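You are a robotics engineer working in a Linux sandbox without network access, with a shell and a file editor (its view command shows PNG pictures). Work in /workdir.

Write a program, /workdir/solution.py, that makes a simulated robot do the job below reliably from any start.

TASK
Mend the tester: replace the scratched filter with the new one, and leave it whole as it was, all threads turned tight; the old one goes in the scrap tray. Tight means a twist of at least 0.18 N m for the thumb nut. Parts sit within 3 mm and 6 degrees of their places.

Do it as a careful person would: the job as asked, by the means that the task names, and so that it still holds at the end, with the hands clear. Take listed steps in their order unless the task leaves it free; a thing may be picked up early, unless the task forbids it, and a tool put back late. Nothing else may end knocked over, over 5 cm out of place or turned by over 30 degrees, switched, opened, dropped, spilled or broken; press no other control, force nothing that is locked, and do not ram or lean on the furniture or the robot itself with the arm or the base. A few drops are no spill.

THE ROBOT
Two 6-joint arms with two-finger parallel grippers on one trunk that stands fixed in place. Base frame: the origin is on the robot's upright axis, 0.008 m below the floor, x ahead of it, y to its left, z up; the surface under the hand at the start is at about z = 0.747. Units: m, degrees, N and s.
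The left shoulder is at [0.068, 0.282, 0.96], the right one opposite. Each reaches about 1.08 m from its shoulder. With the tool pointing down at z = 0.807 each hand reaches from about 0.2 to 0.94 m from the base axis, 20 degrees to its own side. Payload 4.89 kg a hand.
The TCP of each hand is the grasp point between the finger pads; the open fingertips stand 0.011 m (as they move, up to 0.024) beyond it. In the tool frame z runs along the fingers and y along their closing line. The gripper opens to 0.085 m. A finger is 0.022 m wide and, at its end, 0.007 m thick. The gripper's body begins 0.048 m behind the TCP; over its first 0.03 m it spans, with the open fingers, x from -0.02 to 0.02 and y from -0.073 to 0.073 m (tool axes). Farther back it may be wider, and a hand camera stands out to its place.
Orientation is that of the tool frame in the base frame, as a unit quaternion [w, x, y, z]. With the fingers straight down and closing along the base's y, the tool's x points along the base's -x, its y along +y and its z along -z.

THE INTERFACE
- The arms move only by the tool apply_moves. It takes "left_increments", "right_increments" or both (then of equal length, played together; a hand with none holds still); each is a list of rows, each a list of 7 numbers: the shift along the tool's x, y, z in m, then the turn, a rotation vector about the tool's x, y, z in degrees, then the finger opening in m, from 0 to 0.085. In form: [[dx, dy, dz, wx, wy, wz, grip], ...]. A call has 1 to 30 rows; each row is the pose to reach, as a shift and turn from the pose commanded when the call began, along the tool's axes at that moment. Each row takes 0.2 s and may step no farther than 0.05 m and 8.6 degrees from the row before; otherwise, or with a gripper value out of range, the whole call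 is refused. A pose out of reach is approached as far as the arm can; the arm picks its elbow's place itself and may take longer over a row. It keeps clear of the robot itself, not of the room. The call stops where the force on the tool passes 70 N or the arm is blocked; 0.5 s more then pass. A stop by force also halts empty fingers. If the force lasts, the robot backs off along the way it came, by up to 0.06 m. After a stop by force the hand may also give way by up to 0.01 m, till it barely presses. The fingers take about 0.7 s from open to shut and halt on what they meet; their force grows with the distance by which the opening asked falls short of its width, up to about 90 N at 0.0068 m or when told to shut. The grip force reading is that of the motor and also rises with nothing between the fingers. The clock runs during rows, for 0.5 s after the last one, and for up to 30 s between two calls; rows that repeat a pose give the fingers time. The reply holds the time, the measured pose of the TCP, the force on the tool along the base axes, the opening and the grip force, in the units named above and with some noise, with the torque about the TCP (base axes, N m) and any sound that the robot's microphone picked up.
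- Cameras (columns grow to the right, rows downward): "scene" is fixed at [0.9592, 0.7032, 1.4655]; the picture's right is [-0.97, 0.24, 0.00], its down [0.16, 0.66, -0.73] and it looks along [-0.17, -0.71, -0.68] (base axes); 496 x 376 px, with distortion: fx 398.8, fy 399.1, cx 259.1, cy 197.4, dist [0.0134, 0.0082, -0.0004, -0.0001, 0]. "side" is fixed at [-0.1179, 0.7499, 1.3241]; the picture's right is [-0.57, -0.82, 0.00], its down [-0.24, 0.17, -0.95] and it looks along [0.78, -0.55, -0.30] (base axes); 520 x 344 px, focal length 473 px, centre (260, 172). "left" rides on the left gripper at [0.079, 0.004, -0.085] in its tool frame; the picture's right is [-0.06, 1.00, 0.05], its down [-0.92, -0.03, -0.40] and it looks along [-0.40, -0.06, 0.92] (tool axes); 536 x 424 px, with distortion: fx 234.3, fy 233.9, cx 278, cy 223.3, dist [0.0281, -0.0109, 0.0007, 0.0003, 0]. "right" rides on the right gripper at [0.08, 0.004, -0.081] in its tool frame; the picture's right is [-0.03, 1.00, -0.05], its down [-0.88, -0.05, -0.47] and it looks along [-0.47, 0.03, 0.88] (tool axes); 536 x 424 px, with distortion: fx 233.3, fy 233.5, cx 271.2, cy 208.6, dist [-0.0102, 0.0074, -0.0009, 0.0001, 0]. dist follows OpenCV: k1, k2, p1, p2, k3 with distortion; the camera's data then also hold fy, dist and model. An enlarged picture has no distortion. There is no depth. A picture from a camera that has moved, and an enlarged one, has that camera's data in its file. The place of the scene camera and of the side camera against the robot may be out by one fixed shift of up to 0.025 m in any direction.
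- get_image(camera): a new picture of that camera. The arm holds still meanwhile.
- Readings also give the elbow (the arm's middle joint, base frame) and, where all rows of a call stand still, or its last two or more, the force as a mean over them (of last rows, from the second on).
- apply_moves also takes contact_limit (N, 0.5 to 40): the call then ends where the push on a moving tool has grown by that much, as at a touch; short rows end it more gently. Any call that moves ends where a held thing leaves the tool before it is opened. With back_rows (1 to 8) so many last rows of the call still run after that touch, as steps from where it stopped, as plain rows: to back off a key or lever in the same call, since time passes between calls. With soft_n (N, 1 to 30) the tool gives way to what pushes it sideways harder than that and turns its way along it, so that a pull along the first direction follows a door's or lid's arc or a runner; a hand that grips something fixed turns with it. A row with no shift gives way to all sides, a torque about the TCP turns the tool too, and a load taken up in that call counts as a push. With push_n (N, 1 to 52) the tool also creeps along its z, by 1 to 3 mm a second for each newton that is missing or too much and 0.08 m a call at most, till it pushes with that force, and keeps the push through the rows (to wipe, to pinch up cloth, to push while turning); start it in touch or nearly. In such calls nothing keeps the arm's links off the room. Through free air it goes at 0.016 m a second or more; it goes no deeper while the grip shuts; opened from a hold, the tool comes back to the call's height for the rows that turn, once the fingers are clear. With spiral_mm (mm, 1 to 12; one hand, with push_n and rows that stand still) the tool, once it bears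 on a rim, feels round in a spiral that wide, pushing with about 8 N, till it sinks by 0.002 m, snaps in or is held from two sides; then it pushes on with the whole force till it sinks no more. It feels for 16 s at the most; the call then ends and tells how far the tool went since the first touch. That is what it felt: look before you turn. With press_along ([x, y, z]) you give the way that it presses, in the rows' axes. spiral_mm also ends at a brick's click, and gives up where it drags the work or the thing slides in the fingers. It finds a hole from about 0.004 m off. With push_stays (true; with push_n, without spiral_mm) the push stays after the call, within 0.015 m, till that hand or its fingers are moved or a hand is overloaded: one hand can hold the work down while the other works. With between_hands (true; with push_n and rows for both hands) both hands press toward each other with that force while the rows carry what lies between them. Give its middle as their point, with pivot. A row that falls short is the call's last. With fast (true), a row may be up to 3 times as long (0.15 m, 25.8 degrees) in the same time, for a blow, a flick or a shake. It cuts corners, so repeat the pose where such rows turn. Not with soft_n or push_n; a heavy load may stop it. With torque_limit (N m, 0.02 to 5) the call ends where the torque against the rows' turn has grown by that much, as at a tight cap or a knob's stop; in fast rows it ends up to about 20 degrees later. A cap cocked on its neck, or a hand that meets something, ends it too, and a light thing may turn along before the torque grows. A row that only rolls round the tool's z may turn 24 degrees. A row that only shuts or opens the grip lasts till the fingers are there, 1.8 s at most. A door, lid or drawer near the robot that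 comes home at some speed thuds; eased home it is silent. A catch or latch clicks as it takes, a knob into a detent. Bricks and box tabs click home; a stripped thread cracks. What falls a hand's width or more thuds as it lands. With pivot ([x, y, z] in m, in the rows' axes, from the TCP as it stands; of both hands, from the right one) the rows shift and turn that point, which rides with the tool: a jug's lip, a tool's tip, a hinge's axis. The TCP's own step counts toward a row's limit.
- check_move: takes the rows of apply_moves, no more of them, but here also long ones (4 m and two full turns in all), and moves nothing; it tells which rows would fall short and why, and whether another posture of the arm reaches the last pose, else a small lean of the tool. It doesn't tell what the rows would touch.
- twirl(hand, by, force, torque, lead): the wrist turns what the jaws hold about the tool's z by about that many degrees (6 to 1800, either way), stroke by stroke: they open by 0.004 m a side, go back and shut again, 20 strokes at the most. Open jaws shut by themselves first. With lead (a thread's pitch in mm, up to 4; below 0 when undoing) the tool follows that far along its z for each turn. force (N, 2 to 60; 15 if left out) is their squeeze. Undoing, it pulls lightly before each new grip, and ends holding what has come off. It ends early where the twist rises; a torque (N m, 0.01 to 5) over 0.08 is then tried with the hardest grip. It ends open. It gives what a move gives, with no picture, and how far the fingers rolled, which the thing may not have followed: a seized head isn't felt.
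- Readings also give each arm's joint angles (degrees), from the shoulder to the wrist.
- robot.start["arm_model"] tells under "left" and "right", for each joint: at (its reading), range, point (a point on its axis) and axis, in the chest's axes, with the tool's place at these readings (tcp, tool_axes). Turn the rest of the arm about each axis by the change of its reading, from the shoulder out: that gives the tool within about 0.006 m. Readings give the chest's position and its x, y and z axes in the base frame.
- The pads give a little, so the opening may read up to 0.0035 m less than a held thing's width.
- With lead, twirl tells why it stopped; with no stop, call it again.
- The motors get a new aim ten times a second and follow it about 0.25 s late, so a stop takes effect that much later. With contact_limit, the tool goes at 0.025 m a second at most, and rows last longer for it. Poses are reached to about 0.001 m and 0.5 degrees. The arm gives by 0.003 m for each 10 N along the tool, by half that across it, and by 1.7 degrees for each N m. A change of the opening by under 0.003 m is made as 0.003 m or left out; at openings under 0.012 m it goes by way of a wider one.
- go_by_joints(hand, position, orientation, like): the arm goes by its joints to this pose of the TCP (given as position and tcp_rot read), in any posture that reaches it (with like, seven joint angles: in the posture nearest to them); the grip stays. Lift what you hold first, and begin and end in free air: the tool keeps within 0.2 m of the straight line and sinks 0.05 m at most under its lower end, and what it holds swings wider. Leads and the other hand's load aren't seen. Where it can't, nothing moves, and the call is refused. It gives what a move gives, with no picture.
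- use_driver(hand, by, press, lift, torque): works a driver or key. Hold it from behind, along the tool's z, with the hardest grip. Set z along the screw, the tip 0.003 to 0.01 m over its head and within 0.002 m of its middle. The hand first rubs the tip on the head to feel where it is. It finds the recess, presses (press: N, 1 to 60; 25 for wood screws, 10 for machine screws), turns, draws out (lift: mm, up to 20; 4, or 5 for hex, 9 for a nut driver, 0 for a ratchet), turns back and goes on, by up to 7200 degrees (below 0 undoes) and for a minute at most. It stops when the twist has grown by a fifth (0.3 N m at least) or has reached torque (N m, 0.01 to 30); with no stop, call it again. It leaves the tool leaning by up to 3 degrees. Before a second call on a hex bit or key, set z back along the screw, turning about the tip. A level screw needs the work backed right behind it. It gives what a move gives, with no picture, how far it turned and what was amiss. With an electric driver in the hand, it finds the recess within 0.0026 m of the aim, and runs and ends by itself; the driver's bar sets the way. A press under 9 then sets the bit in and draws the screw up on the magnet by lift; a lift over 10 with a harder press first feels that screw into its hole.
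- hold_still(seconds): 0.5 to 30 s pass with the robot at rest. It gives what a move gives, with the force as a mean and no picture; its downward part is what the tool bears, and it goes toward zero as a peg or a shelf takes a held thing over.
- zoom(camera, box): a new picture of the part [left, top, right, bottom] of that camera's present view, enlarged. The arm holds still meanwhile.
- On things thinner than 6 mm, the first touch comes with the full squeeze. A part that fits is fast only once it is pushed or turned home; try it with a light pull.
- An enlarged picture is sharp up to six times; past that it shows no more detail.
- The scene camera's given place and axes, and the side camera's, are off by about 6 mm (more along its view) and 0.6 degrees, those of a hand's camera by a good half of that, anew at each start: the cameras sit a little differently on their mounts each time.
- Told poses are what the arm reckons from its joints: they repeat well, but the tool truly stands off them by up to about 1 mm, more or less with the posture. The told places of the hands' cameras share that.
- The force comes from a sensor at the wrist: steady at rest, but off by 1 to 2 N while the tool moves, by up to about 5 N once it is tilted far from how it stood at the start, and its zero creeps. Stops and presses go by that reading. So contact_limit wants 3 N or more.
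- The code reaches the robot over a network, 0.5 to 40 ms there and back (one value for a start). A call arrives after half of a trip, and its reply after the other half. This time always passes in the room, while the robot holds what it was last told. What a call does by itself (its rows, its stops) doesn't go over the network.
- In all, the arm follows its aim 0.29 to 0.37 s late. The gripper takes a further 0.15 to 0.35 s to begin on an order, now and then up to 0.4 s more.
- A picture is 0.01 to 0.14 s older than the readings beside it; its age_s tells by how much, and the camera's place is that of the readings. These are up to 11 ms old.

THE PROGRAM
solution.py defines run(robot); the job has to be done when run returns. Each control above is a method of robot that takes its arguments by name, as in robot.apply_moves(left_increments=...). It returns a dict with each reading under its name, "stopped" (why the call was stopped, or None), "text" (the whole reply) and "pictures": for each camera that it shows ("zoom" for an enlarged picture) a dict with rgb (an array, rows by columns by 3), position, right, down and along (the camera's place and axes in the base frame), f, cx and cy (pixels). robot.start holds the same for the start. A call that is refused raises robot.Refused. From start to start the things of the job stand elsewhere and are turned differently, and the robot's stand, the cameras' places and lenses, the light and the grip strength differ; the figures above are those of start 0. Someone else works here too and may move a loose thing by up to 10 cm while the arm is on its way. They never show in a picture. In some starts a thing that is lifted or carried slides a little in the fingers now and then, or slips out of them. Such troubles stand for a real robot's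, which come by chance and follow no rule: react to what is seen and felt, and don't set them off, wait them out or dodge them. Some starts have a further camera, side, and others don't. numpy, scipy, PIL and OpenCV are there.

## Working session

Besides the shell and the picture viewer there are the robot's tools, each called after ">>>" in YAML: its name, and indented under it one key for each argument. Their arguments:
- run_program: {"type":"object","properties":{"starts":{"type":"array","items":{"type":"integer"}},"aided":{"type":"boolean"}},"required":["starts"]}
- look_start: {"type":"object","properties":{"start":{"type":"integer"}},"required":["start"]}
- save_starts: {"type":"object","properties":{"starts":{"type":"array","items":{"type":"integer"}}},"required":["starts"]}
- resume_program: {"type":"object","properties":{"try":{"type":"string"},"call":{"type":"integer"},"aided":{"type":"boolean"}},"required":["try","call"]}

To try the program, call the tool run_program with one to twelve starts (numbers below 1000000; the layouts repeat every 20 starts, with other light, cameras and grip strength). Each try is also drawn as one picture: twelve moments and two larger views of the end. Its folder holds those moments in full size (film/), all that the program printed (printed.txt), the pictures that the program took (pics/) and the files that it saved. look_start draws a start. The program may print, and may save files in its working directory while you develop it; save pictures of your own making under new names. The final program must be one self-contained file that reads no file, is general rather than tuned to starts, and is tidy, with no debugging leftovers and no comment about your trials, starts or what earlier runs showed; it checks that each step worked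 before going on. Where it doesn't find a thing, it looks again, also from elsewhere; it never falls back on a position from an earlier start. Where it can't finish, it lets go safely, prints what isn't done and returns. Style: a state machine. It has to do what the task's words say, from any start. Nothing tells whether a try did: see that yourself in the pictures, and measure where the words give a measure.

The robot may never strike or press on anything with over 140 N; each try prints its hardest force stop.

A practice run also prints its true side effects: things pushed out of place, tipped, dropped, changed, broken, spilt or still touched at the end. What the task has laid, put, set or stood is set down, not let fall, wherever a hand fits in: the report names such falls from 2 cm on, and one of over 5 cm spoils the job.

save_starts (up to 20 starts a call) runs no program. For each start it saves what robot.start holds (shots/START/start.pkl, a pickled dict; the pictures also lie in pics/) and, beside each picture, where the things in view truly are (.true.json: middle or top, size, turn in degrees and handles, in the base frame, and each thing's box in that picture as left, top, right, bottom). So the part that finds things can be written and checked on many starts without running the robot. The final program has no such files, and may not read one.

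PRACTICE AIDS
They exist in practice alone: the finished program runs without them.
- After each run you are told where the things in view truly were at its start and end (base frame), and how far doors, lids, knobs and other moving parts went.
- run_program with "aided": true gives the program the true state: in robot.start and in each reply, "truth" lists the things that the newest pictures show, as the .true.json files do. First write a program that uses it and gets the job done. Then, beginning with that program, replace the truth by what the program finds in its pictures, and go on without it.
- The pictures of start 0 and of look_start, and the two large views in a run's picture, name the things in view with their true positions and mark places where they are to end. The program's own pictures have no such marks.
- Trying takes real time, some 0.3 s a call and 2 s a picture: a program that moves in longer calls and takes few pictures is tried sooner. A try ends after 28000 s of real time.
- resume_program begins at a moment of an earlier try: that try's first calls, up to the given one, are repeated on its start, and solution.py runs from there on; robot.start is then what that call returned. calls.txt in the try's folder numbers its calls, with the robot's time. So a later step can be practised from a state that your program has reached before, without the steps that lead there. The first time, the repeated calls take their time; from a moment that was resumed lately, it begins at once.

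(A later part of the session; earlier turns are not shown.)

```bash
cd /workdir && awk '/#155 /,/#200 /' runs/028_start141/log.txt | cut -c1-220; awk '/#398 /,/#425 /' runs/028_start139/log.txt | cut -c1-220
```

```text
   #155 t=307.3 l n=7 [0.2 0.0 27.6|0 -0 -0|59.9] cont=4.800000000000001 840.3 81.8 863.4 F 0.9 -0.4 -0.7 Tz 0.0 w 60.0 0.1 j -42
   #156 t=308.5 l n=3 [0.0 0.0 0.0|0 0 0|59.9] 840.3 81.7 863.6 F 0.93 -0.54 -0.45 Tz 0.0 w 60.0 0.1 j -42
   #157 t=309.8 l n=1 [0.0 0.0 0.0|0 0 0|46.4] 840.3 81.7 863.6 F 0.84 -0.56 -0.45 Tz 0.0 w 52.0 29.3 j -42
STATE LIFT eyepiece bridge @157
   #158 t=311.6 l n=6 [0.0 0.0 -24.2|-0 0 -0|46.4] cont=6.0 840.3 81.8 887.2 F 0.5 -0.1 -2.2 Tz -0.02 w 52.0 29.0 j -42
   #159 t=312.9 l n=3 [0.0 0.0 0.0|0 0 0|46.4] 840.2 81.8 887.1 F 0.36 -0.15 -2.13 Tz -0.02 w 52.0 29.0 j -42
STATE CARRY eyepiece bridge @159
   #160 t=313.8 l n=1 [-0.0 -0.0 -4.7|-0 -0 0|46.4] 840.3 81.6 891.7 F -0.5 -0.5 -1.6 Tz -0.01 w 52.0 29.6 j -42
   #161 t=315.8 l n=9 [189.5 -36.1 -0.2|0 0 -3|46.4] 726.5 198.5 891.9 F 0.0 0.0 -0.3 Tz -0.02 w 46.7 0.1 j -47 stopped:row 8 ( the held thing left the tool; the commanded p
TROUBLE stopped on the way: stopped in row 8 (left hand): the held thing left the tool; the commanded pose is now the measured one
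STATE RECOVER eyepiece bridge @161 err [ 113.2 -109.1   91.3] tilt 7
   #162 t=317.1 l n=3 [0.0 0.0 0.0|0 0 0|46.4] 726.7 198.4 892.2 F 0.4 -0.26 -0.61 Tz -0.02 w 46.7 0.1 j -47
   #163 t=318.4 l n=1 [0.0 0.0 0.0|0 0 0|59.9] 726.7 198.4 892.2 F 0.39 -0.27 -0.66 Tz -0.02 w 60.0 0.1 j -47
   #164 t=319.4 l n=2 [-0.0 -0.0 -2.9|0 -0 -0|59.9] cont=7.0 726.6 198.3 895.4 F -0.1 -0.3 -0.9 Tz -0.02 w 60.0 0.0 j -47
STATE CHOOSE eyepiece bridge @164 err [ -0.3   7.4 120.3] tilt 7
STATE SEARCH eyepiece bridge @164
   #165 t=324.7 l n=23 [8.1 5.5 -30.6|-0 -0 -147|59.9] 726.0 208.3 925.7 F -0.23 -0.6 -0.91 Tz -0.01 w 60.0 0.2 j 99
   #166 zoom left [107, 27, 423, 277]
   #167 t=328.8 l n=17 [-112.1 59.7 -40.1|-0 -0 100|59.9] 660.9 318.2 965.7 F -0.18 -0.16 -0.36 Tz -0.01 w 60.0 0.0 j -10
   #168 zoom left [53, 119, 283, 300]
   #169 t=331.6 l n=10 [-0.1 -220.1 0.4|-0 0 0|59.9] 633.2 99.6 965.1 F -0.2 -0.4 -0.34 Tz -0.02 w 60.0 0.0 j 10
   #170 zoom left [238, 137, 458, 311]
   #171 t=335.7 l n=17 [-78.3 100.2 39.8|-0 0 100|59.9] 723.5 189.3 925.5 F -0.38 -0.57 0.01 Tz -0.01 w 60.0 0.0 j -99
   #172 zoom left [107, 27, 423, 277]
   #173 t=356.9 l n=30 [12.3 -0.1 -0.0|-0 -0 161|59.9] 727.1 201.0 925.3 F 0.14 -0.21 -0.4 Tz -0.02 w 60.0 0.0 j 99
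   #174 zoom left [140, 36, 407, 247]
   #175 t=361.0 l n=17 [-112.1 59.8 -40.0|0 -0 100|59.9] 663.9 311.1 965.6 F -0.11 -0.48 -0.24 Tz -0.02 w 60.0 0.1 j -10
   #176 zoom left [90, 138, 265, 277]
   #177 t=363.7 l n=10 [0.0 -220.1 0.1|-0 0 -0|59.9] 632.8 93.4 965.1 F -0.11 -0.41 -0.14 Tz -0.02 w 60.0 0.0 j 10
   #178 zoom left [256, 158, 417, 286]
   #179 t=367.9 l n=17 [-78.3 100.0 39.9|-0 -0 100|59.9] 724.8 181.3 925.3 F -0.11 -0.17 -0.01 Tz -0.01 w 60.0 0.1 j -99
   #180 zoom left [126, 39, 397, 254]
guess [0.728 0.191 0.765] 0.7 [0.728 0.191 0.765] 7 0.75 0.94 1.0 [([0.727, 0.191, 0.765], -92.0, 7)]
STATE CHOOSE eyepiece bridge @180 err [ 0.6 -0.2  0. ] tilt 7
STATE APPROACH eyepiece bridge @180
plan left BENCH [ 0.2419  0.     16.8631] (-84.31043901284642, array([-2.6837, -4.1369,  0.    ])) (-46.94344707676859, array([ 2.8216,  2.0709, -0.    ])) [0.7058 0.2201 0.7562]
   #181 t=372.1 l n=6 [9.4 -0.4 91.1|-5 -2 -16|59.9] 726.4 190.1 834.3 F 0.1 -0.1 -0.32 Tz 0.0 w 60.0 0.1 j -84
   #182 get_image left
track scrap tray [0. 0. 0.] 0.0 0.0 0.0
track thumb nut [-0.3 -0.2  0. ] 0.94 0.95 1.0
track thumb nut [0.3 0.7 0. ] 0.76 0.93 0.45
track new filter [ 2.4 -0.   0. ] 0.8 0.97 0.97
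   #183 zoom left [131, 83, 400, 296]
check eyepiece bridge [-0.18  0.38  0.  ] 0.87 0.8 0.95
STATE GRASP eyepiece bridge @183 err [0.4 0.2 0. ] tilt 7
   #184 t=373.2 l n=1 [0.0 0.0 0.0|0 0 0|59.9] 726.4 190.1 834.4 F 0.09 -0.05 -0.24 Tz 0.01 w 60.0 0.1 j -84
   #185 t=374.5 l n=3 [1.7 -2.2 28.8|0 -0 -0|59.9] 727.3 190.8 805.2 F 0.1 -0.4 0.6 Tz 0.01 w 60.0 0.0 j -84
   #186 t=376.7 l n=8 [1.4 -2.5 32.6|0 -0 -0|59.9] cont=4.800000000000001 727.3 190.7 773.0 F 0.0 -0.6 -0.2 Tz 0.01 w 60.0 0.2 j -84
   #187 t=378.0 l n=3 [0.0 0.0 0.0|0 0 0|59.9] 727.2 190.7 773.0 F -0.04 -0.39 -0.18 Tz 0.01 w 60.0 0.0 j -84
   #188 t=379.4 l n=1 [0.0 0.0 0.0|0 0 0|46.4] 728.4 190.4 775.5 F 0.81 -0.25 3.43 Tz -0.01 w 52.0 29.6 j -84
STATE LIFT eyepiece bridge @188
   #189 t=381.7 l n=8 [-1.4 2.2 -29.9|-0 -0 -0|46.4] cont=6.0 727.0 190.6 802.8 F 0.3 -0.1 -1.1 Tz -0.02 w 52.0 29.4 j -84
STATE CARRY eyepiece bridge @189
   #190 t=384.4 l n=9 [27.3 -20.3 -12.7|4 7 -38|46.4] 706.2 219.1 812.8 F 0.61 -0.51 -1.49 Tz 0.0 w 52.0 30.0 j -47
   #191 get_image left
track scrap tray [0. 0. 0.] 0.0 0.0 0.0
track thumb nut [0. 0. 0.] 0.0 0.0 0.0
track thumb nut [0. 0. 0.] 0.0 0.0 0.0
track new filter [0. 0. 0.] 0.0 0.0 0.0
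   #192 zoom left [103, 96, 447, 369]
hold eyepiece bridge [ 0.2 -0.1  1.8] 0.3 0.87
STATE SET_DOWN eyepiece bridge @192 err [0.4 0.1 1.2] tilt 1
   #193 t=385.7 l n=2 [-0.6 0.1 9.6|-0 0 -0|46.4] 706.4 219.3 803.3 F 0.0 -0.5 -1.0 Tz 0.0 w 52.0 29.9 j -47
   #194 t=387.5 l n=6 [-1.4 0.0 22.0|-0 0 0|46.4] cont=4.800000000000001 706.8 219.4 781.0 F 0.3 -0.4 -1.5 Tz 0.01 w 52.0 29.2 j -47
   #195 t=389.8 l n=24 [-1.4 -0.1 22.9|-0 0 0|46.4] cont=3.0 707.3 219.5 775.2 F 0.3 0.1 0.3 Tz 0.01 w 52.0 29.7 j -47 stopped:row 9 ( the force on the tool changed by as much as w
down [0.7397 0.4039 2.1467]
STATE RELEASE eyepiece bridge @195
   #196 t=391.0 l n=1 [0.0 0.0 0.0|0 0 0|59.9] 707.3 219.5 775.2 F 0.27 -0.07 -0.11 Tz 0.01 w 60.0 0.0 j -47
   #197 t=392.3 l n=3 [1.5 -0.0 -25.3|-0 0 0|59.9] 707.1 218.6 800.6 F 0.8 -0.5 -0.5 Tz -0.02 w 60.0 0.1 j -47
STATE VERIFY eyepiece bridge @197
   #198 t=393.9 l n=5 [1.5 -0.0 -25.0|0 0 0|59.9] 706.7 218.8 825.6 F -0.16 0.2 -1.09 Tz -0.03 w 60.0 0.1 j -47
   #199 zoom left [137, 94, 407, 308]
check eyepiece bridge [-0.19  0.1   0.  ] 0.84 0.96 0.95
STATE CHOOSE eyepiece bridge @199 err [0.3 0.8 0.5] tilt 0
STATE APPROACH spacer tube @199
plan left BENCH [ 0.      0.     43.8994] (-14.624487717754278, array([0., 0., 0.])) (38.31076105832986, array([0., 0., 0.])) [0.7542 0.0672 0.747 ]
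   #200 t=395.6 l n=1 [0.0 0.0 0.0|0 0 0|24.7] 706.8 218.8 825.6 F -0.07 0.29 -1.2 Tz -0.02 w 25.3 0.1 j -47
   #398 t=689.0 l n=9 [-0.0 -0.0 39.4|0 -0 -0|25.9] cont=4.800000000000001 782.2 -13.0 797.7 F -0.2 -0.1 0.4 Tz 0.01 w 26.0 0.0 j -3
   #399 t=690.3 l n=3 [0.0 0.0 0.0|0 0 0|25.9] 782.3 -13.0 798.0 F -0.1 0.02 0.1 Tz 0.01 w 26.0 0.1 j -3
   #400 t=692.4 l n=1 [0.0 0.0 0.0|0 0 0|12.4] 782.2 -13.0 798.2 F 0.0 0.13 0.15 Tz 0.01 w 18.0 18.2 j -3
STATE LIFT spacer tube @400
   #401 t=694.7 l n=8 [0.0 0.0 -30.0|0 0 0|12.4] cont=6.0 782.1 -13.1 828.0 F -0.2 -0.3 -0.6 Tz 0.0 w 18.0 18.2 j -3
STATE CARRY spacer tube @401
   #402 t=696.8 l n=6 [0.2 -0.0 -100.0|-0 0 0|12.4] 782.1 -13.1 928.3 F -0.3 0.3 -0.6 Tz -0.01 w 18.0 18.3 j -3
   #403 t=699.9 l n=12 [73.7 193.9 -9.0|0 -0 -18|12.4] 796.7 193.8 937.5 F -0.24 -0.07 -0.61 Tz 0.01 w 18.0 18.2 j -1
   #404 get_image left
track scrap tray [0. 0. 0.] 0.0 0.0 0.0
track thumb nut [-0.1 -0.8  0. ] 0.77 0.03 0.81
track thumb nut [0. 0. 0.] 0.0 0.0 1.0
track eyepiece bridge [-0.2  0.5  0. ] 0.74 0.73 0.88
   #405 zoom left [180, 183, 333, 304]
hold spacer tube [ 0.3  0.  -0. ] 0.2 0.93
STATE SEARCH spacer tube @405
   #406 t=703.8 l n=15 [32.2 -137.2 -2.7|-0 0 -89|12.4] 746.7 62.3 939.6 F 0.22 0.17 -0.47 Tz -0.01 w 18.0 17.8 j 99
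   #407 zoom left [116, 22, 410, 255]
   #408 t=708.0 l n=17 [-112.2 59.4 -40.2|-0 0 100|12.4] 704.5 181.1 980.3 F 0.06 -0.15 -0.48 Tz 0.02 w 18.0 18.2 j -9
   #409 zoom left [73, 113, 285, 281]
   #410 t=711.1 l n=12 [0.4 -219.9 -0.1|0 -0 0|12.4] 634.7 -27.2 980.1 F 0.08 0.26 -0.55 Tz 0.0 w 18.0 18.0 j 9
   #411 zoom left [241, 123, 444, 284]
   #412 t=715.3 l n=17 [-78.3 100.2 40.0|0 0 100|12.4] 741.1 43.1 940.2 F -0.37 -0.09 -0.36 Tz 0.01 w 18.0 17.8 j -99
   #413 zoom left [116, 22, 409, 254]
   #414 t=736.4 l n=30 [73.6 -41.8 -0.1|0 -0 155|12.4] 739.1 127.4 940.0 F -0.1 -0.2 -0.7 Tz 0.01 w 18.0 18.1 j 99
   #415 t=737.3 l n=1 [0.0 0.0 0.0|-0 -0 0|12.4] 739.1 127.4 940.0 F -0.16 -0.31 -0.46 Tz 0.0 w 18.0 18.2 j 99
   #416 zoom left [206, 101, 324, 194]
   #417 t=741.5 l n=17 [-112.3 59.7 -40.0|0 0 100|12.4] 686.6 243.4 980.2 F 0.1 -0.17 -0.62 Tz -0.02 w 18.0 18.3 j -10
   #418 zoom left [139, 153, 247, 238]
   #419 t=744.6 l n=12 [-0.1 -220.0 -0.1|0 -0 -0|12.4] 634.9 29.9 980.4 F 0.05 0.22 -0.64 Tz -0.01 w 18.0 18.0 j 9
   #420 zoom left [280, 159, 387, 244]
   #421 t=748.8 l n=17 [-78.2 100.2 39.9|-0 0 100|12.4] 734.6 109.3 940.3 F -0.27 -0.12 -0.28 Tz 0.01 w 18.0 18.5 j -99
   #422 zoom left [208, 103, 323, 193]
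guess [0.738 0.118 0.76 ] 0.83 [0.738 0.118 0.76 ] 1 0.89 0.91 1.0 [([0.708, 0.143, 0.761], -4.0, 0), ([0.738, 0.118, 0.761], -24.0, 0)]
STATE CARRY spacer tube @422
   #423 t=756.1 l n=18 [103.1 24.1 2.7|0 0 -106|12.4] 797.6 193.2 937.8 F -0.21 0.01 -0.37 Tz -0.02 w 18.0 18.9 j 0
   #424 get_image left
track scrap tray [0. 0. 0.] 0.0 0.0 0.0
track thumb nut [-0.2 -0.9  0. ] 0.86 0.02 0.81
track thumb nut [ 0.1 -0.5  0. ] 0.67 0.49 0.81
track eyepiece bridge [-0.2  0.2  0. ] 0.73 0.73 0.89
   #425 zoom left [180, 183, 333, 303]
```

>>> run_program:
  starts: [127,130,150,151,154,156,160,165]
  aided: true

```text
start 127: the program ran to its end; ended at 1616 s after 837 calls; force stops 0; side effects: none; picture: runs/029_start127/film.png
truly, at the start (base frame, m): tester base middle [0.789, 0.093, 0.804], turned -111.0 degrees; new filter middle [0.899, -0.057, 0.748], turned -39.0 degrees; stage plate middle [0.789, 0.093, 0.789], turned -111.0 degrees; eyepiece bridge middle [0.789, 0.093, 0.855], turned -111.0 degrees; spacer tube middle [0.81, 0.147, 0.819], turned -111.0 degrees; spacer tube middle [0.768, 0.039, 0.819], turned -111.0 degrees; thumb nut middle [0.81, 0.147, 0.861], turned -111.0 degrees; thumb nut middle [0.768, 0.039, 0.861], turned -111.0 degrees; scratched filter middle [0.789, 0.093, 0.779], turned -111.0 degrees; scrap top [0.866, -0.166, 0.746], turned 16.0 degrees; yellow t-shirt middle [0.674, 0.648, 0.763], its own corners (two of the hem, then the upper outer ends) [[0.653, 0.725, 0.733], [0.677, 0.656, 0.733], [0.589, 0.579, 0.733], [0.738, 0.718, 0.733]], the middle of its top edge [0.67, 0.562, 0.737], 21% lying open
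truly, at the end (base frame, m): tester base middle [0.789, 0.094, 0.804], turned -113.0 degrees; new filter middle [0.789, 0.094, 0.779], turned -51.0 degrees; stage plate middle [0.789, 0.094, 0.789], turned -113.0 degrees; eyepiece bridge middle [0.789, 0.094, 0.855], turned -113.0 degrees; spacer tube middle [0.812, 0.147, 0.819], turned 112.0 degrees; spacer tube middle [0.767, 0.041, 0.819], turned -113.0 degrees; thumb nut middle [0.812, 0.147, 0.861], turned -168.0 degrees; thumb nut middle [0.767, 0.04, 0.861], turned 156.0 degrees; scratched filter middle [0.86, -0.159, 0.752], turned -178.0 degrees; scrap top [0.866, -0.166, 0.746], turned 16.0 degrees
carry: DROP
carry: DROP
carry: DROP
carry: DROP
carry: DROP
carry: DROP
carry: DROP
carry: DROP

start 130: the program ran to its end; ended at 770 s after 249 calls; force stops 0; side effects: none; picture: runs/029_start130/film.png
truly, at the start (base frame, m): tester base middle [0.82, -0.011, 0.806], turned -105.0 degrees; new filter middle [0.783, -0.187, 0.75], turned -109.0 degrees; stage plate middle [0.82, -0.011, 0.792], turned -105.0 degrees; eyepiece bridge middle [0.82, -0.011, 0.858], turned -105.0 degrees; spacer tube middle [0.835, 0.045, 0.822], turned -105.0 degrees; spacer tube middle [0.805, -0.068, 0.822], turned -105.0 degrees; thumb nut middle [0.835, 0.045, 0.864], turned 131.0 degrees; thumb nut middle [0.805, -0.068, 0.864], turned 127.0 degrees; scratched filter middle [0.82, -0.011, 0.781], turned -105.0 degrees; scrap top [0.736, -0.282, 0.748], turned 127.0 degrees; scrap tray middle [0.736, -0.282, 0.755], turned 127.0 degrees; teal cloth middle [0.656, -0.571, 0.757], its own corners [[0.659, -0.528, 0.738], [0.576, -0.522, 0.752], [0.641, -0.518, 0.787], [0.788, -0.601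, 0.734]], 18% lying open
truly, at the end (base frame, m): tester base middle [0.82, -0.011, 0.806], turned -105.0 degrees; new filter middle [0.783, -0.187, 0.75], turned -109.0 degrees; stage plate middle [0.82, -0.011, 0.792], turned -105.0 degrees; eyepiece bridge middle [0.82, -0.011, 0.858], turned -105.0 degrees; spacer tube middle [0.835, 0.045, 0.822], turned -105.0 degrees; spacer tube middle [0.805, -0.068, 0.822], turned -105.0 degrees; thumb nut middle [0.835, 0.045, 0.864], turned 131.0 degrees; thumb nut middle [0.805, -0.068, 0.864], turned 127.0 degrees; scratched filter middle [0.82, -0.011, 0.781], turned -105.0 degrees; scrap top [0.736, -0.282, 0.748], turned 127.0 degrees
search: the scrap tray was not found
search: the scrap tray was not found
search: the scrap tray was not found
Not done: the thumb nut was not taken off and set aside.
Not done: the thumb nut was not taken off and set aside.
Not done: the eyepiece bridge was not taken off and set aside.
Not done: the spacer tube was not taken off and set aside.
Not done: the spacer tube was not taken off and set aside.
Not done: the stage plate was not taken off and set aside.
Not done: the scratched filter was not put in the scrap tray.
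Not done: the new filter was not fitted.
Not done: the stage plate was not fitted.
Not done: the spacer tube was not fitted.
Not done: the spacer tube was not fitted.
Not done: the eyepiece bridge was not fitted.
Not done: the thumb nut was not fitted.
Not done: the thumb nut was not fitted.

start 150: the program ran to its end; ended at 1730 s after 573 calls; force stops 0; side effects: none; picture: runs/029_start150/film.png
truly, at the start (base frame, m): tester base middle [0.82, -0.011, 0.806], turned -105.0 degrees; new filter middle [0.783, -0.187, 0.75], turned -109.0 degrees; stage plate middle [0.82, -0.011, 0.792], turned -105.0 degrees; eyepiece bridge middle [0.82, -0.011, 0.858], turned -105.0 degrees; spacer tube middle [0.835, 0.045, 0.822], turned -105.0 degrees; spacer tube middle [0.805, -0.068, 0.822], turned -105.0 degrees; thumb nut middle [0.835, 0.045, 0.864], turned 131.0 degrees; thumb nut middle [0.805, -0.068, 0.864], turned 127.0 degrees; scratched filter middle [0.82, -0.011, 0.781], turned -105.0 degrees; scrap top [0.736, -0.282, 0.748], turned 127.0 degrees; scrap tray middle [0.736, -0.282, 0.755], turned 127.0 degrees; work board middle [0.781, -0.02, 0.746], turned -103.0 degrees; teal cloth middle [0.656, -0.571, 0.757], its own corners [[0.659, -0.528, 0.738], [0.576, -0.522, 0.752], [0.641, -0.518, 0.787], [0.788, -0.601, 0.734]], 18% lying open
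truly, at the end (base frame, m): tester base middle [0.82, -0.011, 0.806], turned -105.0 degrees; new filter middle [0.783, -0.187, 0.75], turned -109.0 degrees; stage plate middle [0.82, -0.012, 0.792], turned -105.0 degrees; eyepiece bridge middle [0.76, 0.115, 0.755], turned -118.0 degrees; spacer tube middle [0.835, 0.045, 0.822], turned -109.0 degrees; spacer tube middle [0.805, -0.068, 0.822], turned -107.0 degrees; thumb nut middle [0.701, -0.109, 0.751], turned 142.0 degrees; thumb nut middle [0.744, 0.081, 0.752], turned -130.0 degrees; scratched filter middle [0.82, -0.011, 0.781], turned -105.0 degrees; scrap top [0.736, -0.282, 0.748], turned 127.0 degrees
carry: stopped on the way: stopped in row 7 (left hand): the held thing left the tool; the commanded pose is now the measured one
carry: DROP
carry: DROP
grasp: the fingers met something on the way to the eyepiece bridge
grasp: the eyepiece bridge is not between the fingers
search: the thumb nut was not found
search: the thumb nut was not found
Not done: the eyepiece bridge was not taken off and set aside.
Not done: the spacer tube was not taken off and set aside.
Not done: the spacer tube was not taken off and set aside.
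Not done: the stage plate was not taken off and set aside.
Not done: the scratched filter was not put in the scrap tray.
Not done: the new filter was not fitted.
Not done: the stage plate was not fitted.
Not done: the spacer tube was not fitted.
Not done: the spacer tube was not fitted.
Not done: the eyepiece bridge was not fitted.
Not done: the thumb nut was not fitted.
Not done: the thumb nut was not fitted.

start 151: the program ran to its end; ended at 1425 s after 846 calls; force stops 0; side effects: pt worn was dropped, not set down; picture: runs/029_start151/film.png
truly, at the start (base frame, m): tester base middle [0.607, 0.097, 0.801], turned -110.0 degrees; new filter middle [0.715, -0.129, 0.747], turned -82.0 degrees; stage plate middle [0.607, 0.097, 0.787], turned -110.0 degrees; eyepiece bridge middle [0.607, 0.097, 0.852], turned -110.0 degrees; spacer tube middle [0.626, 0.149, 0.817], turned -110.0 degrees; spacer tube middle [0.588, 0.044, 0.817], turned -110.0 degrees; thumb nut middle [0.626, 0.149, 0.857], turned -110.0 degrees; thumb nut middle [0.588, 0.044, 0.857], turned -1.0 degrees; scratched filter middle [0.607, 0.097, 0.777], turned -110.0 degrees; scrap top [0.622, -0.209, 0.746], turned -172.0 degrees; scrap tray middle [0.622, -0.209, 0.752], turned -172.0 degrees; work board middle [0.606, 0.06, 0.743], turned -90.0 degrees; teal cloth middle [0.569, -0.505, 0.755], its own corners [[0.565, -0.462, 0.736], [0.482, -0.469, 0.75], [0.546, -0.455, 0.785], [0.704, -0.513, 0.732]], 18% lying open; leaflet middle [0.874, 0.052, 0.864], turned -91.0 degrees
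truly, at the end (base frame, m): tester base middle [0.607, 0.097, 0.801], turned -109.0 degrees; new filter middle [0.715, -0.129, 0.747], turned -82.0 degrees; stage plate middle [0.648, 0.276, 0.755], turned -90.0 degrees; eyepiece bridge middle [0.556, 0.275, 0.76], turned -90.0 degrees; spacer tube middle [0.593, -0.042, 0.767], turned -135.0 degrees; spacer tube middle [0.504, 0.059, 0.767], turned -74.0 degrees; thumb nut middle [0.509, 0.147, 0.749], turned -99.0 degrees; thumb nut middle [0.51, -0.041, 0.749], turned 175.0 degrees; scratched filter middle [0.625, -0.209, 0.751], turned -174.0 degrees; scrap top [0.624, -0.21, 0.746], turned -172.0 degrees; teal cloth middle [0.569, -0.505, 0.755], its own corners [[0.565, -0.462, 0.736], [0.482, -0.469, 0.75], [0.546, -0.455, 0.785], [0.704, -0.513, 0.732]], 18% lying open; yellow t-shirt middle [0.612, 0.571, 0.763], its own corners (two of the hem, then the upper outer ends) [[0.609, 0.65, 0.733], [0.616, 0.578, 0.733], [0.512, 0.525, 0.733], [0.69, 0.624, 0.733]], the middle of its top edge [0.586, 0.488, 0.737], 21% lying open; scrap tray middle [0.624, -0.21, 0.752], turned -172.0 degrees
carry: DROP
lift: the thumb nut did not come free
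carry: DROP
carry: DROP
carry: DROP
Not done: the scratched filter was not put in the scrap tray.
Not done: the new filter was not fitted.
Not done: the stage plate was not fitted.
Not done: the spacer tube was not fitted.
Not done: the spacer tube was not fitted.
Not done: the eyepiece bridge was not fitted.
Not done: the thumb nut was not fitted.
Not done: the thumb nut was not fitted.

start 154: the program ran to its end; ended at 1737 s after 900 calls; force stops 0; side effects: pt worn was dropped, not set down; picture: runs/029_start154/film.png
truly, at the start (base frame, m): tester base middle [0.761, 0.091, 0.812], turned -69.0 degrees; new filter middle [0.788, -0.025, 0.755], turned -128.0 degrees; stage plate middle [0.761, 0.091, 0.797], turned -69.0 degrees; eyepiece bridge middle [0.761, 0.091, 0.865], turned -69.0 degrees; spacer tube middle [0.74, 0.146, 0.828], turned -69.0 degrees; spacer tube middle [0.782, 0.036, 0.828], turned -69.0 degrees; thumb nut middle [0.74, 0.146, 0.872], turned 90.0 degrees; thumb nut middle [0.782, 0.036, 0.87], turned -69.0 degrees; scratched filter middle [0.761, 0.091, 0.787], turned -69.0 degrees; scrap top [0.739, -0.142, 0.753], turned -10.0 degrees; scrap tray middle [0.739, -0.142, 0.76], turned -10.0 degrees; teal cloth middle [0.69, -0.378, 0.762], its own corners [[0.682, -0.336, 0.743], [0.6, -0.351, 0.757], [0.661, -0.33, 0.792], [0.825, -0.373, 0.739]], 18% lying open
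truly, at the end (base frame, m): tester base middle [0.762, 0.09, 0.812], turned -72.0 degrees; new filter middle [0.763, 0.09, 0.788], turned -121.0 degrees; stage plate middle [0.762, 0.091, 0.797], turned -72.0 degrees; eyepiece bridge middle [0.762, 0.091, 0.865], turned -72.0 degrees; spacer tube middle [0.744, 0.147, 0.828], turned -64.0 degrees; spacer tube middle [0.78, 0.035, 0.828], turned -80.0 degrees; thumb nut middle [0.744, 0.146, 0.87], turned 168.0 degrees; thumb nut middle [0.78, 0.034, 0.87], turned -5.0 degrees; scratched filter middle [0.74, -0.143, 0.759], turned 151.0 degrees; scrap top [0.739, -0.142, 0.753], turned -10.0 degrees; teal cloth middle [0.69, -0.378, 0.762], its own corners [[0.682, -0.336, 0.743], [0.6, -0.351, 0.757], [0.661, -0.33, 0.792], [0.825, -0.373, 0.739]], 18% lying open
carry: DROP
carry: DROP
carry: DROP
carry: DROP
carry: DROP
carry: DROP
carry: DROP
tighten: the thumb nut is not tight yet
carry: DROP

start 156: the program ran to its end; ended at 1689 s after 622 calls; force stops 0; side effects: pt worn was dropped, not set down; picture: runs/029_start156/film.png
truly, at the start (base frame, m): tester base middle [0.735, -0.026, 0.81], turned -140.0 degrees; new filter middle [0.738, -0.234, 0.753], turned -51.0 degrees; stage plate middle [0.735, -0.026, 0.796], turned -140.0 degrees; eyepiece bridge middle [0.735, -0.026, 0.864], turned -140.0 degrees; spacer tube middle [0.78, 0.012, 0.827], turned -140.0 degrees; spacer tube middle [0.689, -0.065, 0.827], turned -140.0 degrees; thumb nut middle [0.78, 0.012, 0.87], turned 3.0 degrees; thumb nut middle [0.689, -0.065, 0.872], turned -110.0 degrees; scratched filter middle [0.735, -0.026, 0.785], turned -140.0 degrees; scrap top [0.633, -0.229, 0.751], turned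 58.0 degrees; scrap tray middle [0.633, -0.229, 0.758], turned 58.0 degrees; yellow t-shirt middle [0.872, 0.446, 0.768], its own corners (two of the hem, then the upper outer ends) [[0.888, 0.524, 0.738], [0.878, 0.452, 0.738], [0.765, 0.423, 0.737], [0.961, 0.48, 0.737]], the middle of its top edge [0.829, 0.371, 0.741], 21% lying open
truly, at the end (base frame, m): tester base middle [0.735, -0.027, 0.81], turned -139.0 degrees; new filter middle [0.738, -0.235, 0.753], turned -51.0 degrees; stage plate middle [0.834, 0.139, 0.761], turned -106.0 degrees; eyepiece bridge middle [0.738, 0.168, 0.767], turned -107.0 degrees; spacer tube middle [0.658, -0.133, 0.774], turned -158.0 degrees; spacer tube middle [0.598, -0.115, 0.774], turned -142.0 degrees; thumb nut middle [0.649, 0.056, 0.755], turned 31.0 degrees; thumb nut middle [0.787, -0.126, 0.755], turned 66.0 degrees; scratched filter middle [0.735, -0.026, 0.786], turned -141.0 degrees; scrap top [0.633, -0.229, 0.751], turned 58.0 degrees; teal cloth middle [0.589, -0.593, 0.76], its own corners [[0.596, -0.55, 0.741], [0.513, -0.539, 0.755], [0.578, -0.539, 0.79], [0.719, -0.632, 0.737]], 18% lying open; scrap tray middle [0.633, -0.229, 0.758], turned 58.0 degrees
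carry: DROP
carry: DROP
carry: DROP
carry: DROP
carry: DROP
search: the scratched filter was not found
search: the scratched filter was not found
search: the scratched filter was not found
Not done: the scratched filter was not put in the scrap tray.
Not done: the new filter was not fitted.
Not done: the stage plate was not fitted.
Not done: the spacer tube was not fitted.
Not done: the spacer tube was not fitted.
Not done: the eyepiece bridge was not fitted.
Not done: the thumb nut was not fitted.
Not done: the thumb nut was not fitted.

start 160: the program ran to its end; ended at 1549 s after 823 calls; force stops 0; side effects: none; picture: runs/029_start160/film.png
truly, at the start (base frame, m): tester base middle [0.877, 0.11, 0.818], turned -101.0 degrees; new filter middle [0.983, 0.058, 0.763], turned 33.0 degrees; stage plate middle [0.877, 0.11, 0.804], turned -101.0 degrees; eyepiece bridge middle [0.877, 0.11, 0.869], turned -101.0 degrees; spacer tube middle [0.889, 0.166, 0.833], turned -101.0 degrees; spacer tube middle [0.866, 0.055, 0.833], turned -101.0 degrees; thumb nut middle [0.889, 0.166, 0.874], turned 58.0 degrees; thumb nut middle [0.866, 0.055, 0.874], turned 120.0 degrees; scratched filter middle [0.877, 0.11, 0.794], turned -101.0 degrees; scrap top [0.909, -0.178, 0.762], turned -83.0 degrees
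truly, at the end (base frame, m): tester base middle [0.879, 0.113, 0.818], turned -102.0 degrees; new filter middle [0.879, 0.114, 0.794], turned 136.0 degrees; stage plate middle [0.879, 0.114, 0.804], turned -102.0 degrees; eyepiece bridge middle [0.879, 0.114, 0.869], turned -102.0 degrees; spacer tube middle [0.891, 0.169, 0.833], turned -116.0 degrees; spacer tube middle [0.867, 0.059, 0.833], turned 19.0 degrees; thumb nut middle [0.891, 0.168, 0.874], turned -52.0 degrees; thumb nut middle [0.867, 0.058, 0.874], turned -154.0 degrees; scratched filter middle [0.91, -0.177, 0.767], turned -101.0 degrees; scrap top [0.909, -0.178, 0.762], turned -83.0 degrees
carry: DROP
carry: DROP
carry: DROP
grasp: the fingers met something on the way to the spacer tube
grasp: the fingers met something on the way to the spacer tube
carry: DROP
carry: DROP
carry: DROP
carry: DROP
carry: DROP

start 165: the program ran to its end; ended at 1878 s after 943 calls; force stops 0; side effects: none; picture: runs/029_start165/film.png
truly, at the start (base frame, m): tester base middle [0.848, 0.061, 0.815], turned -87.0 degrees; new filter middle [0.915, 0.176, 0.758], turned -144.0 degrees; stage plate middle [0.848, 0.061, 0.8], turned -87.0 degrees; eyepiece bridge middle [0.848, 0.061, 0.868], turned -87.0 degrees; spacer tube middle [0.845, 0.12, 0.831], turned -87.0 degrees; spacer tube middle [0.851, 0.002, 0.831], turned -87.0 degrees; thumb nut middle [0.845, 0.12, 0.874], turned -87.0 degrees; thumb nut middle [0.851, 0.002, 0.875], turned 9.0 degrees; scratched filter middle [0.848, 0.061, 0.79], turned -87.0 degrees; scrap top [0.913, -0.151, 0.756], turned 172.0 degrees; scrap tray middle [0.913, -0.151, 0.763], turned 172.0 degrees; teal cloth middle [0.888, -0.474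, 0.765], its own corners [[0.879, -0.432, 0.746], [0.797, -0.449, 0.76], [0.858, -0.427, 0.794], [1.023, -0.466, 0.742]], 18% lying open
truly, at the end (base frame, m): tester base middle [0.839, 0.063, 0.815], turned -101.0 degrees; new filter middle [0.839, 0.063, 0.79], turned -120.0 degrees; stage plate middle [0.839, 0.064, 0.8], turned -101.0 degrees; eyepiece bridge middle [0.839, 0.064, 0.868], turned -101.0 degrees; spacer tube middle [0.851, 0.121, 0.831], turned -113.0 degrees; spacer tube middle [0.828, 0.005, 0.831], turned -14.0 degrees; thumb nut middle [0.85, 0.121, 0.874], turned -176.0 degrees; thumb nut middle [0.827, 0.005, 0.874], turned -62.0 degrees; scratched filter middle [0.915, -0.15, 0.762], turned -99.0 degrees; scrap top [0.913, -0.151, 0.756], turned 172.0 degrees
carry: DROP
carry: stopped on the way: stopped in row 22 (left hand): the held thing left the tool; the commanded pose is now the measured one
carry: DROP
carry: DROP
carry: DROP
carry: DROP
carry: DROP
carry: DROP
carry: DROP
```

```bash
cd /workdir; head -60 runs/029_start130/log.txt | cut -c1-250; grep -n "^guess" runs/029_start130/log.txt | head -30 | cut -c1-200; echo; grep -n "^seek\|^boards\|^calib\|^touch" runs/027_start130/log.txt | head -30 | cut -c1-250
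```

```text
STATE SURVEY None @0
boards [(array([ 0.783, -0.018,  0.737]), -103, 0.71, 0.82), (array([ 0.761, -0.105,  0.744]), -103, 0.45, 0.64), (array([0.798, 0.054, 0.743]), -103, 0.55, 0.61), (array([0.84 , 0.2  , 0.757]), 77, 0.39, 0.59), (array([ 0.783, -0.018,  0.738]), -103
   #1 t=5.1 l n=10 [-251.1 -61.6 87.8|-0 -0 0|85.0] 770.6 148.0 1037.8 F 0.58 -0.37 0.21 Tz 0.0 w 85.1 0.0 j 11
   #2 get_image left
   #3 t=7.1 r n=7 [-85.9 128.6 33.0|0 0 0|85.0] 694.0 -182.7 1037.3 F 0.59 0.16 0.0 Tz 0.0 w 85.1 0.0 j 9
   #4 get_image right
boards [(array([ 0.783, -0.018,  0.736]), -103, 0.7, 0.8), (array([ 0.765, -0.117,  0.747]), -103, 0.48, 0.57), (array([0.801, 0.055, 0.742]), -103, 0.52, 0.54), (array([0.836, 0.197, 0.751]), 78, 0.36, 0.47), (array([ 0.784, -0.023,  0.736]), -103, 
seek_tester [(0.46, array([ 0.827, -0.012,  0.738])), (0.39, array([ 0.825, -0.011,  0.739])), (0.32, array([ 0.827, -0.005,  0.729])), (0.1, array([ 0.874, -0.097,  0.732]))]
   #5 t=15.6 r n=11 [294.3 -206.9 -42.6|0 0 0|85.0] 400.2 -390.1 1079.4 F 1.2 0.4 0.5 Tz 0.0 w 85.1 0.1 j -18
   #6 t=19.1 l n=14 [-57.8 -150.0 115.3|-0 -0 -79|85.0] 829.0 -2.0 922.6 F -0.06 0.04 0.55 Tz 0.01 w 85.1 0.0 j 99
   #7 zoom left [99, 102, 382, 326]
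   #8 t=23.1 l n=17 [-112.2 59.8 -40.0|-0 -0 100|85.0] 790.6 120.1 962.9 F 0.16 0.04 0.39 Tz -0.01 w 85.1 0.0 j -8
   #9 zoom left [53, 192, 242, 342]
   #10 t=25.8 l n=10 [-0.1 -220.2 0.1|0 0 -0|85.0] 713.1 -86.6 962.6 F -0.39 0.04 0.27 Tz 0.0 w 85.1 0.1 j 8
   #11 zoom left [248, 177, 434, 324]
   #12 t=29.9 l n=17 [-78.3 100.2 40.1|0 0 100|85.0] 822.0 -20.7 922.2 F -0.37 -0.23 0.1 Tz 0.01 w 85.1 0.0 j -100
   #13 zoom left [87, 90, 379, 322]
calibrated left [ 0.8 -4.2  0.1] [ 0.13 -0.21  0.4 ] 0.7406168734727344 0.9679830915099551
   #14 t=32.5 l n=1 [0.0 0.0 0.0|0 0 0|0.0] 822.0 -20.7 922.3 F -0.41 -0.31 -0.04 Tz 0.01 w 0.0 29.9 j -100
   #15 t=36.5 l n=17 [4.0 -28.1 13.0|-0 0 -99|0.0] 800.0 -2.5 909.1 F 0.36 -0.83 0.15 Tz 0.0 w 0.0 30.7 j -1
   #16 t=41.3 l n=30 [0.1 -0.1 29.5|0 0 -0|0.0] cont=3.0 799.9 -2.6 891.4 F -0.2 -0.3 1.4 Tz 0.0 w 0.0 32.1 j -1 stopped:row 21 : the force on the tool changed by as much as 
touch [0.     0.     0.0041]
   #17 t=42.3 l n=2 [0.2 -0.2 -35.9|0 0 -0|0.0] 799.9 -2.7 926.5 F 0.0 -0.8 -0.5 Tz -0.01 w 0.0 30.7 j -1
seek scrap tray [ 0.734 -0.275  0.743] 0.49 0.47 0.98
seek scrap tray [ 0.734 -0.275  0.743] 0.51 0.48 0.9
seek scrap tray [ 0.734 -0.275  0.743] 0.52 0.47 0.93
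seek scrap tray [ 0.734 -0.275  0.743] 0.47 0.47 0.99
seek scrap tray [ 0.734 -0.275  0.743] 0.48 0.47 0.98
seek scrap tray [ 0.734 -0.275  0.743] 0.48 0.48 0.9
seek new filter [ 0.782 -0.184  0.743] 0.44 1.0 0.88
seek new filter [ 0.904 -0.001  0.743] 0.96 0.6 0.08
seek new filter [ 0.782 -0.184  0.743] 0.44 1.0 0.88
seek new filter [ 0.843 -0.033  0.743] 0.0 0.0 0.0
seek new filter [ 0.89  -0.023  0.743] 0.81 1.0 0.05
seek new filter [0.866 0.023 0.743] 0.0 0.0 0.0
STATE CHOOSE thumb nut @17 err [ 0.2  0.4 -1.2] tilt 0
STATE SEARCH thumb nut @17
   #18 t=50.5 l n=17 [12.1 -10.4 -0.1|-0 0 -99|0.0] 784.9 -8.0 927.4 F -0.18 -0.02 0.12 Tz 0.0 w 0.0 30.1 j 99
   #19 zoom left [97, 78, 380, 301]
   #20 t=54.6 l n=17 [-112.2 59.8 -39.8|0 -0 100|0.0] 749.2 113.9 967.4 F -0.1 -0.63 0.03 Tz -0.01 w 0.0 30.1 j -8
   #21 zoom left [51, 168, 267, 339]
   #22 t=57.2 l n=10 [0.2 -219.9 0.1|-0 0 0|0.0] 666.6 -89.5 966.5 F -0.12 -0.02 0.31 Tz 0.01 w 0.0 30.2 j 8
   #23 zoom left [220, 155, 433, 323]
   #24 t=61.3 l n=17 [-78.5 100.1 39.9|0 0 100|0.0] 776.7 -26.4 927.2 F 0.02 -0.42 0.2 Tz 0.02 w 0.0 30.3 j -99
   #25 zoom left [98, 77, 381, 301]
   #26 t=74.8 l n=30 [19.5 -3.3 0.0|0 0 160|0.0] 784.8 -7.9 927.2 F -0.21 -0.19 0.44 Tz 0.01 w 0.0 30.8 j 99
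   #27 get_image left
   #28 t=78.8 l n=17 [-112.1 59.9 -40.1|-0 -0 100|0.0] 749.9 113.8 967.5 F -0.13 0.03 0.77 Tz 0.0 w 0.0 30.3 j -8
   #29 zoom left [0, 65, 406, 387]
   #30 t=81.5 l n=10 [0.2 -219.9 -0.1|0 0 0|0.0] 666.8 -89.7 966.9 F 0.21 -0.12 0.44 Tz 0.0 w 0.0 30.2 j 8
   #31 zoom left [124, 51, 530, 372]
   #32 t=85.6 l n=17 [-78.4 100.1 40.0|0 -0 100|0.0] 777.7 -26.0 926.8 F -0.08 -0.37 0.12 Tz 0.01 w 0.0 30.4 j -99
   #33 get_image left
   #34 t=107.1 l n=28 [-219.6 15.3 -0.1|-0 0 176|0.0] 673.6 -220.3 927.0 F 0.35 -0.15 0.35 Tz 0.0 w 0.0 30.7 j 99
   #35 zoom left [64, 93, 283, 266]
   #36 t=111.2 l n=17 [-99.2 -18.3 -40.1|-0 -0 100|0.0] 736.5 -141.9 967.7 F 0.39 -0.11 0.6 Tz 0.0 w 0.0 30.5 j -7
   #37 zoom left [94, 185, 248, 307]
   #38 t=113.8 l n=10 [33.9 -215.7 0.2|-0 0 0|0.0] 576.6 -290.5 966.7 F 0.08 -0.19 0.31 Tz 0.0 w 0.0 30.4 j 7
   #39 zoom left [242, 194, 388, 309]
   #40 t=117.9 l n=17 [-30.0 96.9 39.8|-0 0 100|0.0] 660.7 -233.0 927.0 F -0.21 -0.08 0.42 Tz 0.0 w 0.0 30.4 j -100
62:guess [ 0.732 -0.277  0.752] 0.35 [ 0.738 -0.283  0.75 ] 3 0.47 0.77 1.0 [([0.736, -0.282, 0.755], 127.0, 0)]
80:guess [ 0.737 -0.281  0.749] 0.35 [ 0.737 -0.282  0.75 ] 3 0.46 0.77 1.0 [([0.736, -0.282, 0.755], 127.0, 0)]
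106:guess [ 0.744 -0.287  0.746] 0.38 [ 0.738 -0.283  0.749] 3 0.46 0.78 1.0 [([0.736, -0.282, 0.755], 127.0, 0)]
146:guess [ 0.746 -0.287  0.745] 0.34 [ 0.738 -0.283  0.75 ] 4 0.46 0.78 1.0 [([0.736, -0.282, 0.755], 127.0, 0)]
164:guess [ 0.737 -0.282  0.747] 0.33 [ 0.738 -0.282  0.75 ] 3 0.46 0.79 1.0 [([0.736, -0.282, 0.755], 127.0, 0)]
190:guess [ 0.742 -0.287  0.746] 0.41 [ 0.738 -0.283  0.75 ] 3 0.46 0.78 1.0 [([0.736, -0.282, 0.755], 127.0, 0)]
230:guess [ 0.748 -0.282  0.748] 0.33 [ 0.739 -0.281  0.75 ] 3 0.45 0.76 1.0 [([0.736, -0.282, 0.755], 127.0, 0)]
248:guess [ 0.737 -0.282  0.747] 0.33 [ 0.738 -0.282  0.75 ] 3 0.46 0.77 1.0 [([0.736, -0.282, 0.755], 127.0, 0)]
274:guess [ 0.742 -0.287  0.747] 0.41 [ 0.738 -0.283  0.749] 3 0.46 0.78 1.0 [([0.736, -0.282, 0.755], 127.0, 0)]

2:boards [(array([ 0.783, -0.018,  0.737]), -103, 0.71, 0.82), (array([ 0.761, -0.105,  0.744]), -103, 0.45, 0.64), (array([0.798, 0.054, 0.743]), -103, 0.55, 0.61), (array([0.84 , 0.2  , 0.757]), 77, 0.39, 0.59), (array([ 0.783, -0.018,  0.738]), -1
7:boards [(array([ 0.783, -0.018,  0.736]), -103, 0.7, 0.79), (array([ 0.765, -0.117,  0.747]), -103, 0.49, 0.56), (array([0.801, 0.055, 0.743]), -103, 0.51, 0.53), (array([0.835, 0.197, 0.752]), 78, 0.35, 0.48), (array([ 0.784, -0.023,  0.737]), -10
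8:seek_tester [(0.46, array([ 0.827, -0.012,  0.738])), (0.38, array([ 0.825, -0.01 ,  0.741])), (0.31, array([ 0.827, -0.005,  0.728])), (0.1, array([ 0.874, -0.096,  0.733]))]
18:calibrated left [ 1.3 -2.7 -2.8] [ 0.14 -0.29  0.37] 0.7436745464314619 0.9688476580742927
22:touch [0.    0.    0.001]
24:seek scrap tray [ 0.734 -0.275  0.743] 0.54 0.47 0.92
25:seek scrap tray [ 0.733 -0.275  0.743] 0.53 0.45 0.98
26:seek scrap tray [ 0.733 -0.275  0.743] 0.53 0.45 0.99
27:seek scrap tray [ 0.734 -0.275  0.743] 0.51 0.47 0.94
28:seek scrap tray [ 0.733 -0.275  0.743] 0.55 0.47 0.9
29:seek scrap tray [ 0.733 -0.275  0.743] 0.52 0.45 0.98
30:seek new filter [ 0.782 -0.185  0.743] 0.46 1.0 0.88
31:seek new filter [ 0.901 -0.002  0.743] 0.0 0.0 0.0
32:seek new filter [ 0.782 -0.185  0.743] 0.46 1.0 0.88
33:seek new filter [ 0.843 -0.034  0.743] 0.0 0.0 0.0
34:seek new filter [ 0.849 -0.021  0.743] 0.0 0.0 0.0
35:seek new filter [0.894 0.051 0.743] 0.11 0.6 0.48
426:calibrated right [ 3.   1.9 -6.7] [-0.06 -0.52  0.05] 0.7841263317270459 0.9688476580742927
```

```bash
cd /workdir && cat dev/env.py dev/show.py; ls dev
```

```text
import glob,pickle,sys,json,time,os
exec(compile(''.join(open(f).read() for f in sorted(glob.glob('/workdir/src/[a-z]_*.py'))),'ALL','exec'))
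open('/workdir/ALL','w').write(''.join(open(f).read() for f in sorted(glob.glob('/workdir/src/[a-z]_*.py'))))
np.set_printoptions(suppress=True,linewidth=200,precision=4)
def note(*a): print(*a)
def load(run):
    out=[]
    with open(f'/workdir/runs/{run}/rec.pkl','rb') as f:
        while True:
            try: n,kw,o=pickle.load(f)
            except Exception: break
            out.append((n,kw,o))
    return out
def pic(o,c=None):
    p=dict(o['pictures'][c] if c else list(o['pictures'].values())[0])
    if p['rgb'].ndim<3: p['rgb']=cv2.imdecode(p['rgb'],1)
    return p
def toolpose(o,h):
    w,x,y,z=o[h+'_tcp_rot']; return Pose(o[h+'_position'],Rotation.from_quat([x,y,z,w]).as_matrix())
def draw(view,bodies,others=(),k=2,gamma=0.7,cols=[(255,0,255),(0,255,255),(255,255,0),(255,80,0)]):
    im=cv2.resize((255*(view.rgb/255)**gamma).astype(np.uint8),None,fx=k,fy=k,interpolation=cv2.INTER_CUBIC)
    for i,b in enumerate(bodies):
        P,_=view.edges_of(b,[x for x in list(bodies)+list(others)+view.near if x is not b])
        for u,v in (view.project(b.place(P))+0.5)*k-0.5: cv2.circle(im,(int(round(u*16)),int(round(v*16))),10 if k>1 else 1,cols[i%len(cols)],-1,cv2.LINE_AA if k>1 else 8,4)
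    return im
def mont(ims,nc,name='/workdir/dev/a.png'):
    H=max(i.shape[0] for i in ims);W=max(i.shape[1] for i in ims)
    M=np.zeros((H*((len(ims)+nc-1)//nc),W*nc,3),np.uint8)
    for i,im in enumerate(ims): M[i//nc*H:i//nc*H+im.shape[0],i%nc*W:i%nc*W+im.shape[1]]=im
    cv2.imwrite(name,M[...,::-1])
def layout(n):
    T={}
    for f in glob.glob(f'/workdir/shots/{n%20}/pics/*.true.json')+glob.glob(f'/workdir/shots/{n%20+20}/pics/*.true.json'):
        for t in json.load(open(f))['things']: T.setdefault(t['name'],t)
    return T
def startviews(n):
    s=pickle.load(open(f'/workdir/shots/{n}/start.pkl','rb'))
    return [View(s['pictures'][h],None,[Body('hand',Shape(hand_shape(85).solids[:-1]),toolpose(s,h),skin=-2)]) for h in('left','right')]
import io
class Run:
    def __init__(s,name):
        s.name=name; s.L=load(name); s.calls={}; R={}
        first=sorted(glob.glob('/workdir/runs/*_'+name.split('_')[1]+'/rec.pkl'))
        s.start=[o for o in (pickle.load(open(f,'rb'))[2] for f in first) if 'arm_model' in o and o['clock']==0][-1]; R=dict(s.start)
        for n,kw,o in s.L:
            R={**R,**o}; s.calls[o['n']]=(n,kw,R)
        s.S=[]
        with open(f'/workdir/runs/{name}/snap.pkl','rb') as f:
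            while True:
                try: s.S.append(pickle.load(f))
                except Exception: break
    def job(s,n,before=False):
        e=([x for x in s.S if x[0]<n][-1:] if before else [x for x in s.S if x[0]>=n][:1]) or s.S[-1:]
        class R: start=s.calls[n][2]
        link=Link(R)
        class U(pickle.Unpickler):
            def persistent_load(_,p): return link if p[0]=='link' else None if p[0]=='view' else globals()[p[1]]
        j=U(io.BytesIO(e[0][2])).load()
        for h in j.hands:
            h.first_view=View(pic(s.start,h.side))
            if h.load: h.load.pose=h.pose@h.hold
        return j
    def view(s,n,job=None):
        _,kw,o=s.calls[n]; j=job or s.job(n)
        return [h for h in j.hands if h.side==kw['camera']][0].view(pic(o))
    def pics(s): return [n for n,c in s.calls.items() if c[0] in('zoom','get_image')]
    def show(s,n,k=1,over=True,before=False):
        j=s.job(n,before); v=s.view(n,j); im=draw(v,j.bench.things()+[j.bench.board] if over and j.bench else [],k=k)
        cv2.putText(im,f'{s.name} #{n}',(4,14),0,0.45,(255,255,0)); return im
exec(open('/workdir/dev/env.py').read())
ims=[];nc=3;k=1;over=True
for a in sys.argv[1:]:
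    if 'start' in a: r=Run(a)
    elif a[0]=='c': nc=int(a[1:])
    elif a[0]=='k': k=float(a[1:])
    elif a=='raw': over=False
    elif a=='over': over=True
    else: ims.append(r.show(int(a.rstrip('b')),k,over,a.endswith('b')))
mont(ims,min(nc,len(ims)))
a.png
b.png
basemove.py
boards.pkl
build.py
cases.pkl
dims.py
ed.py
env.py
exp1.py
exp2.py
exp3.py
exp4.py
exp5.py
exp6.py
exp7.py
exp8.py
exp_slip.py
holds.pkl
hook.py
lib0.py
m_left0.png
m_left1.png
m_right0.png
m_right1.png
m_scene0.png
m_scene1.png
mkcases.py
mont.py
reach.py
rz.py
screws.py
show.py
src_ctx3
src_ctx4
src_ctx5
src_ctx6
stats.py
sum.sh
summ.py
t1.py
t2.py
t3.py
t4.py
t5.py
t6.py
t_board.py
t_drop.py
t_gap.py
t_hold.py
t_plan.py
t_search.py
t_sh2.py
t_shove.py
t_slid.py
t_top.py
twists.py
```

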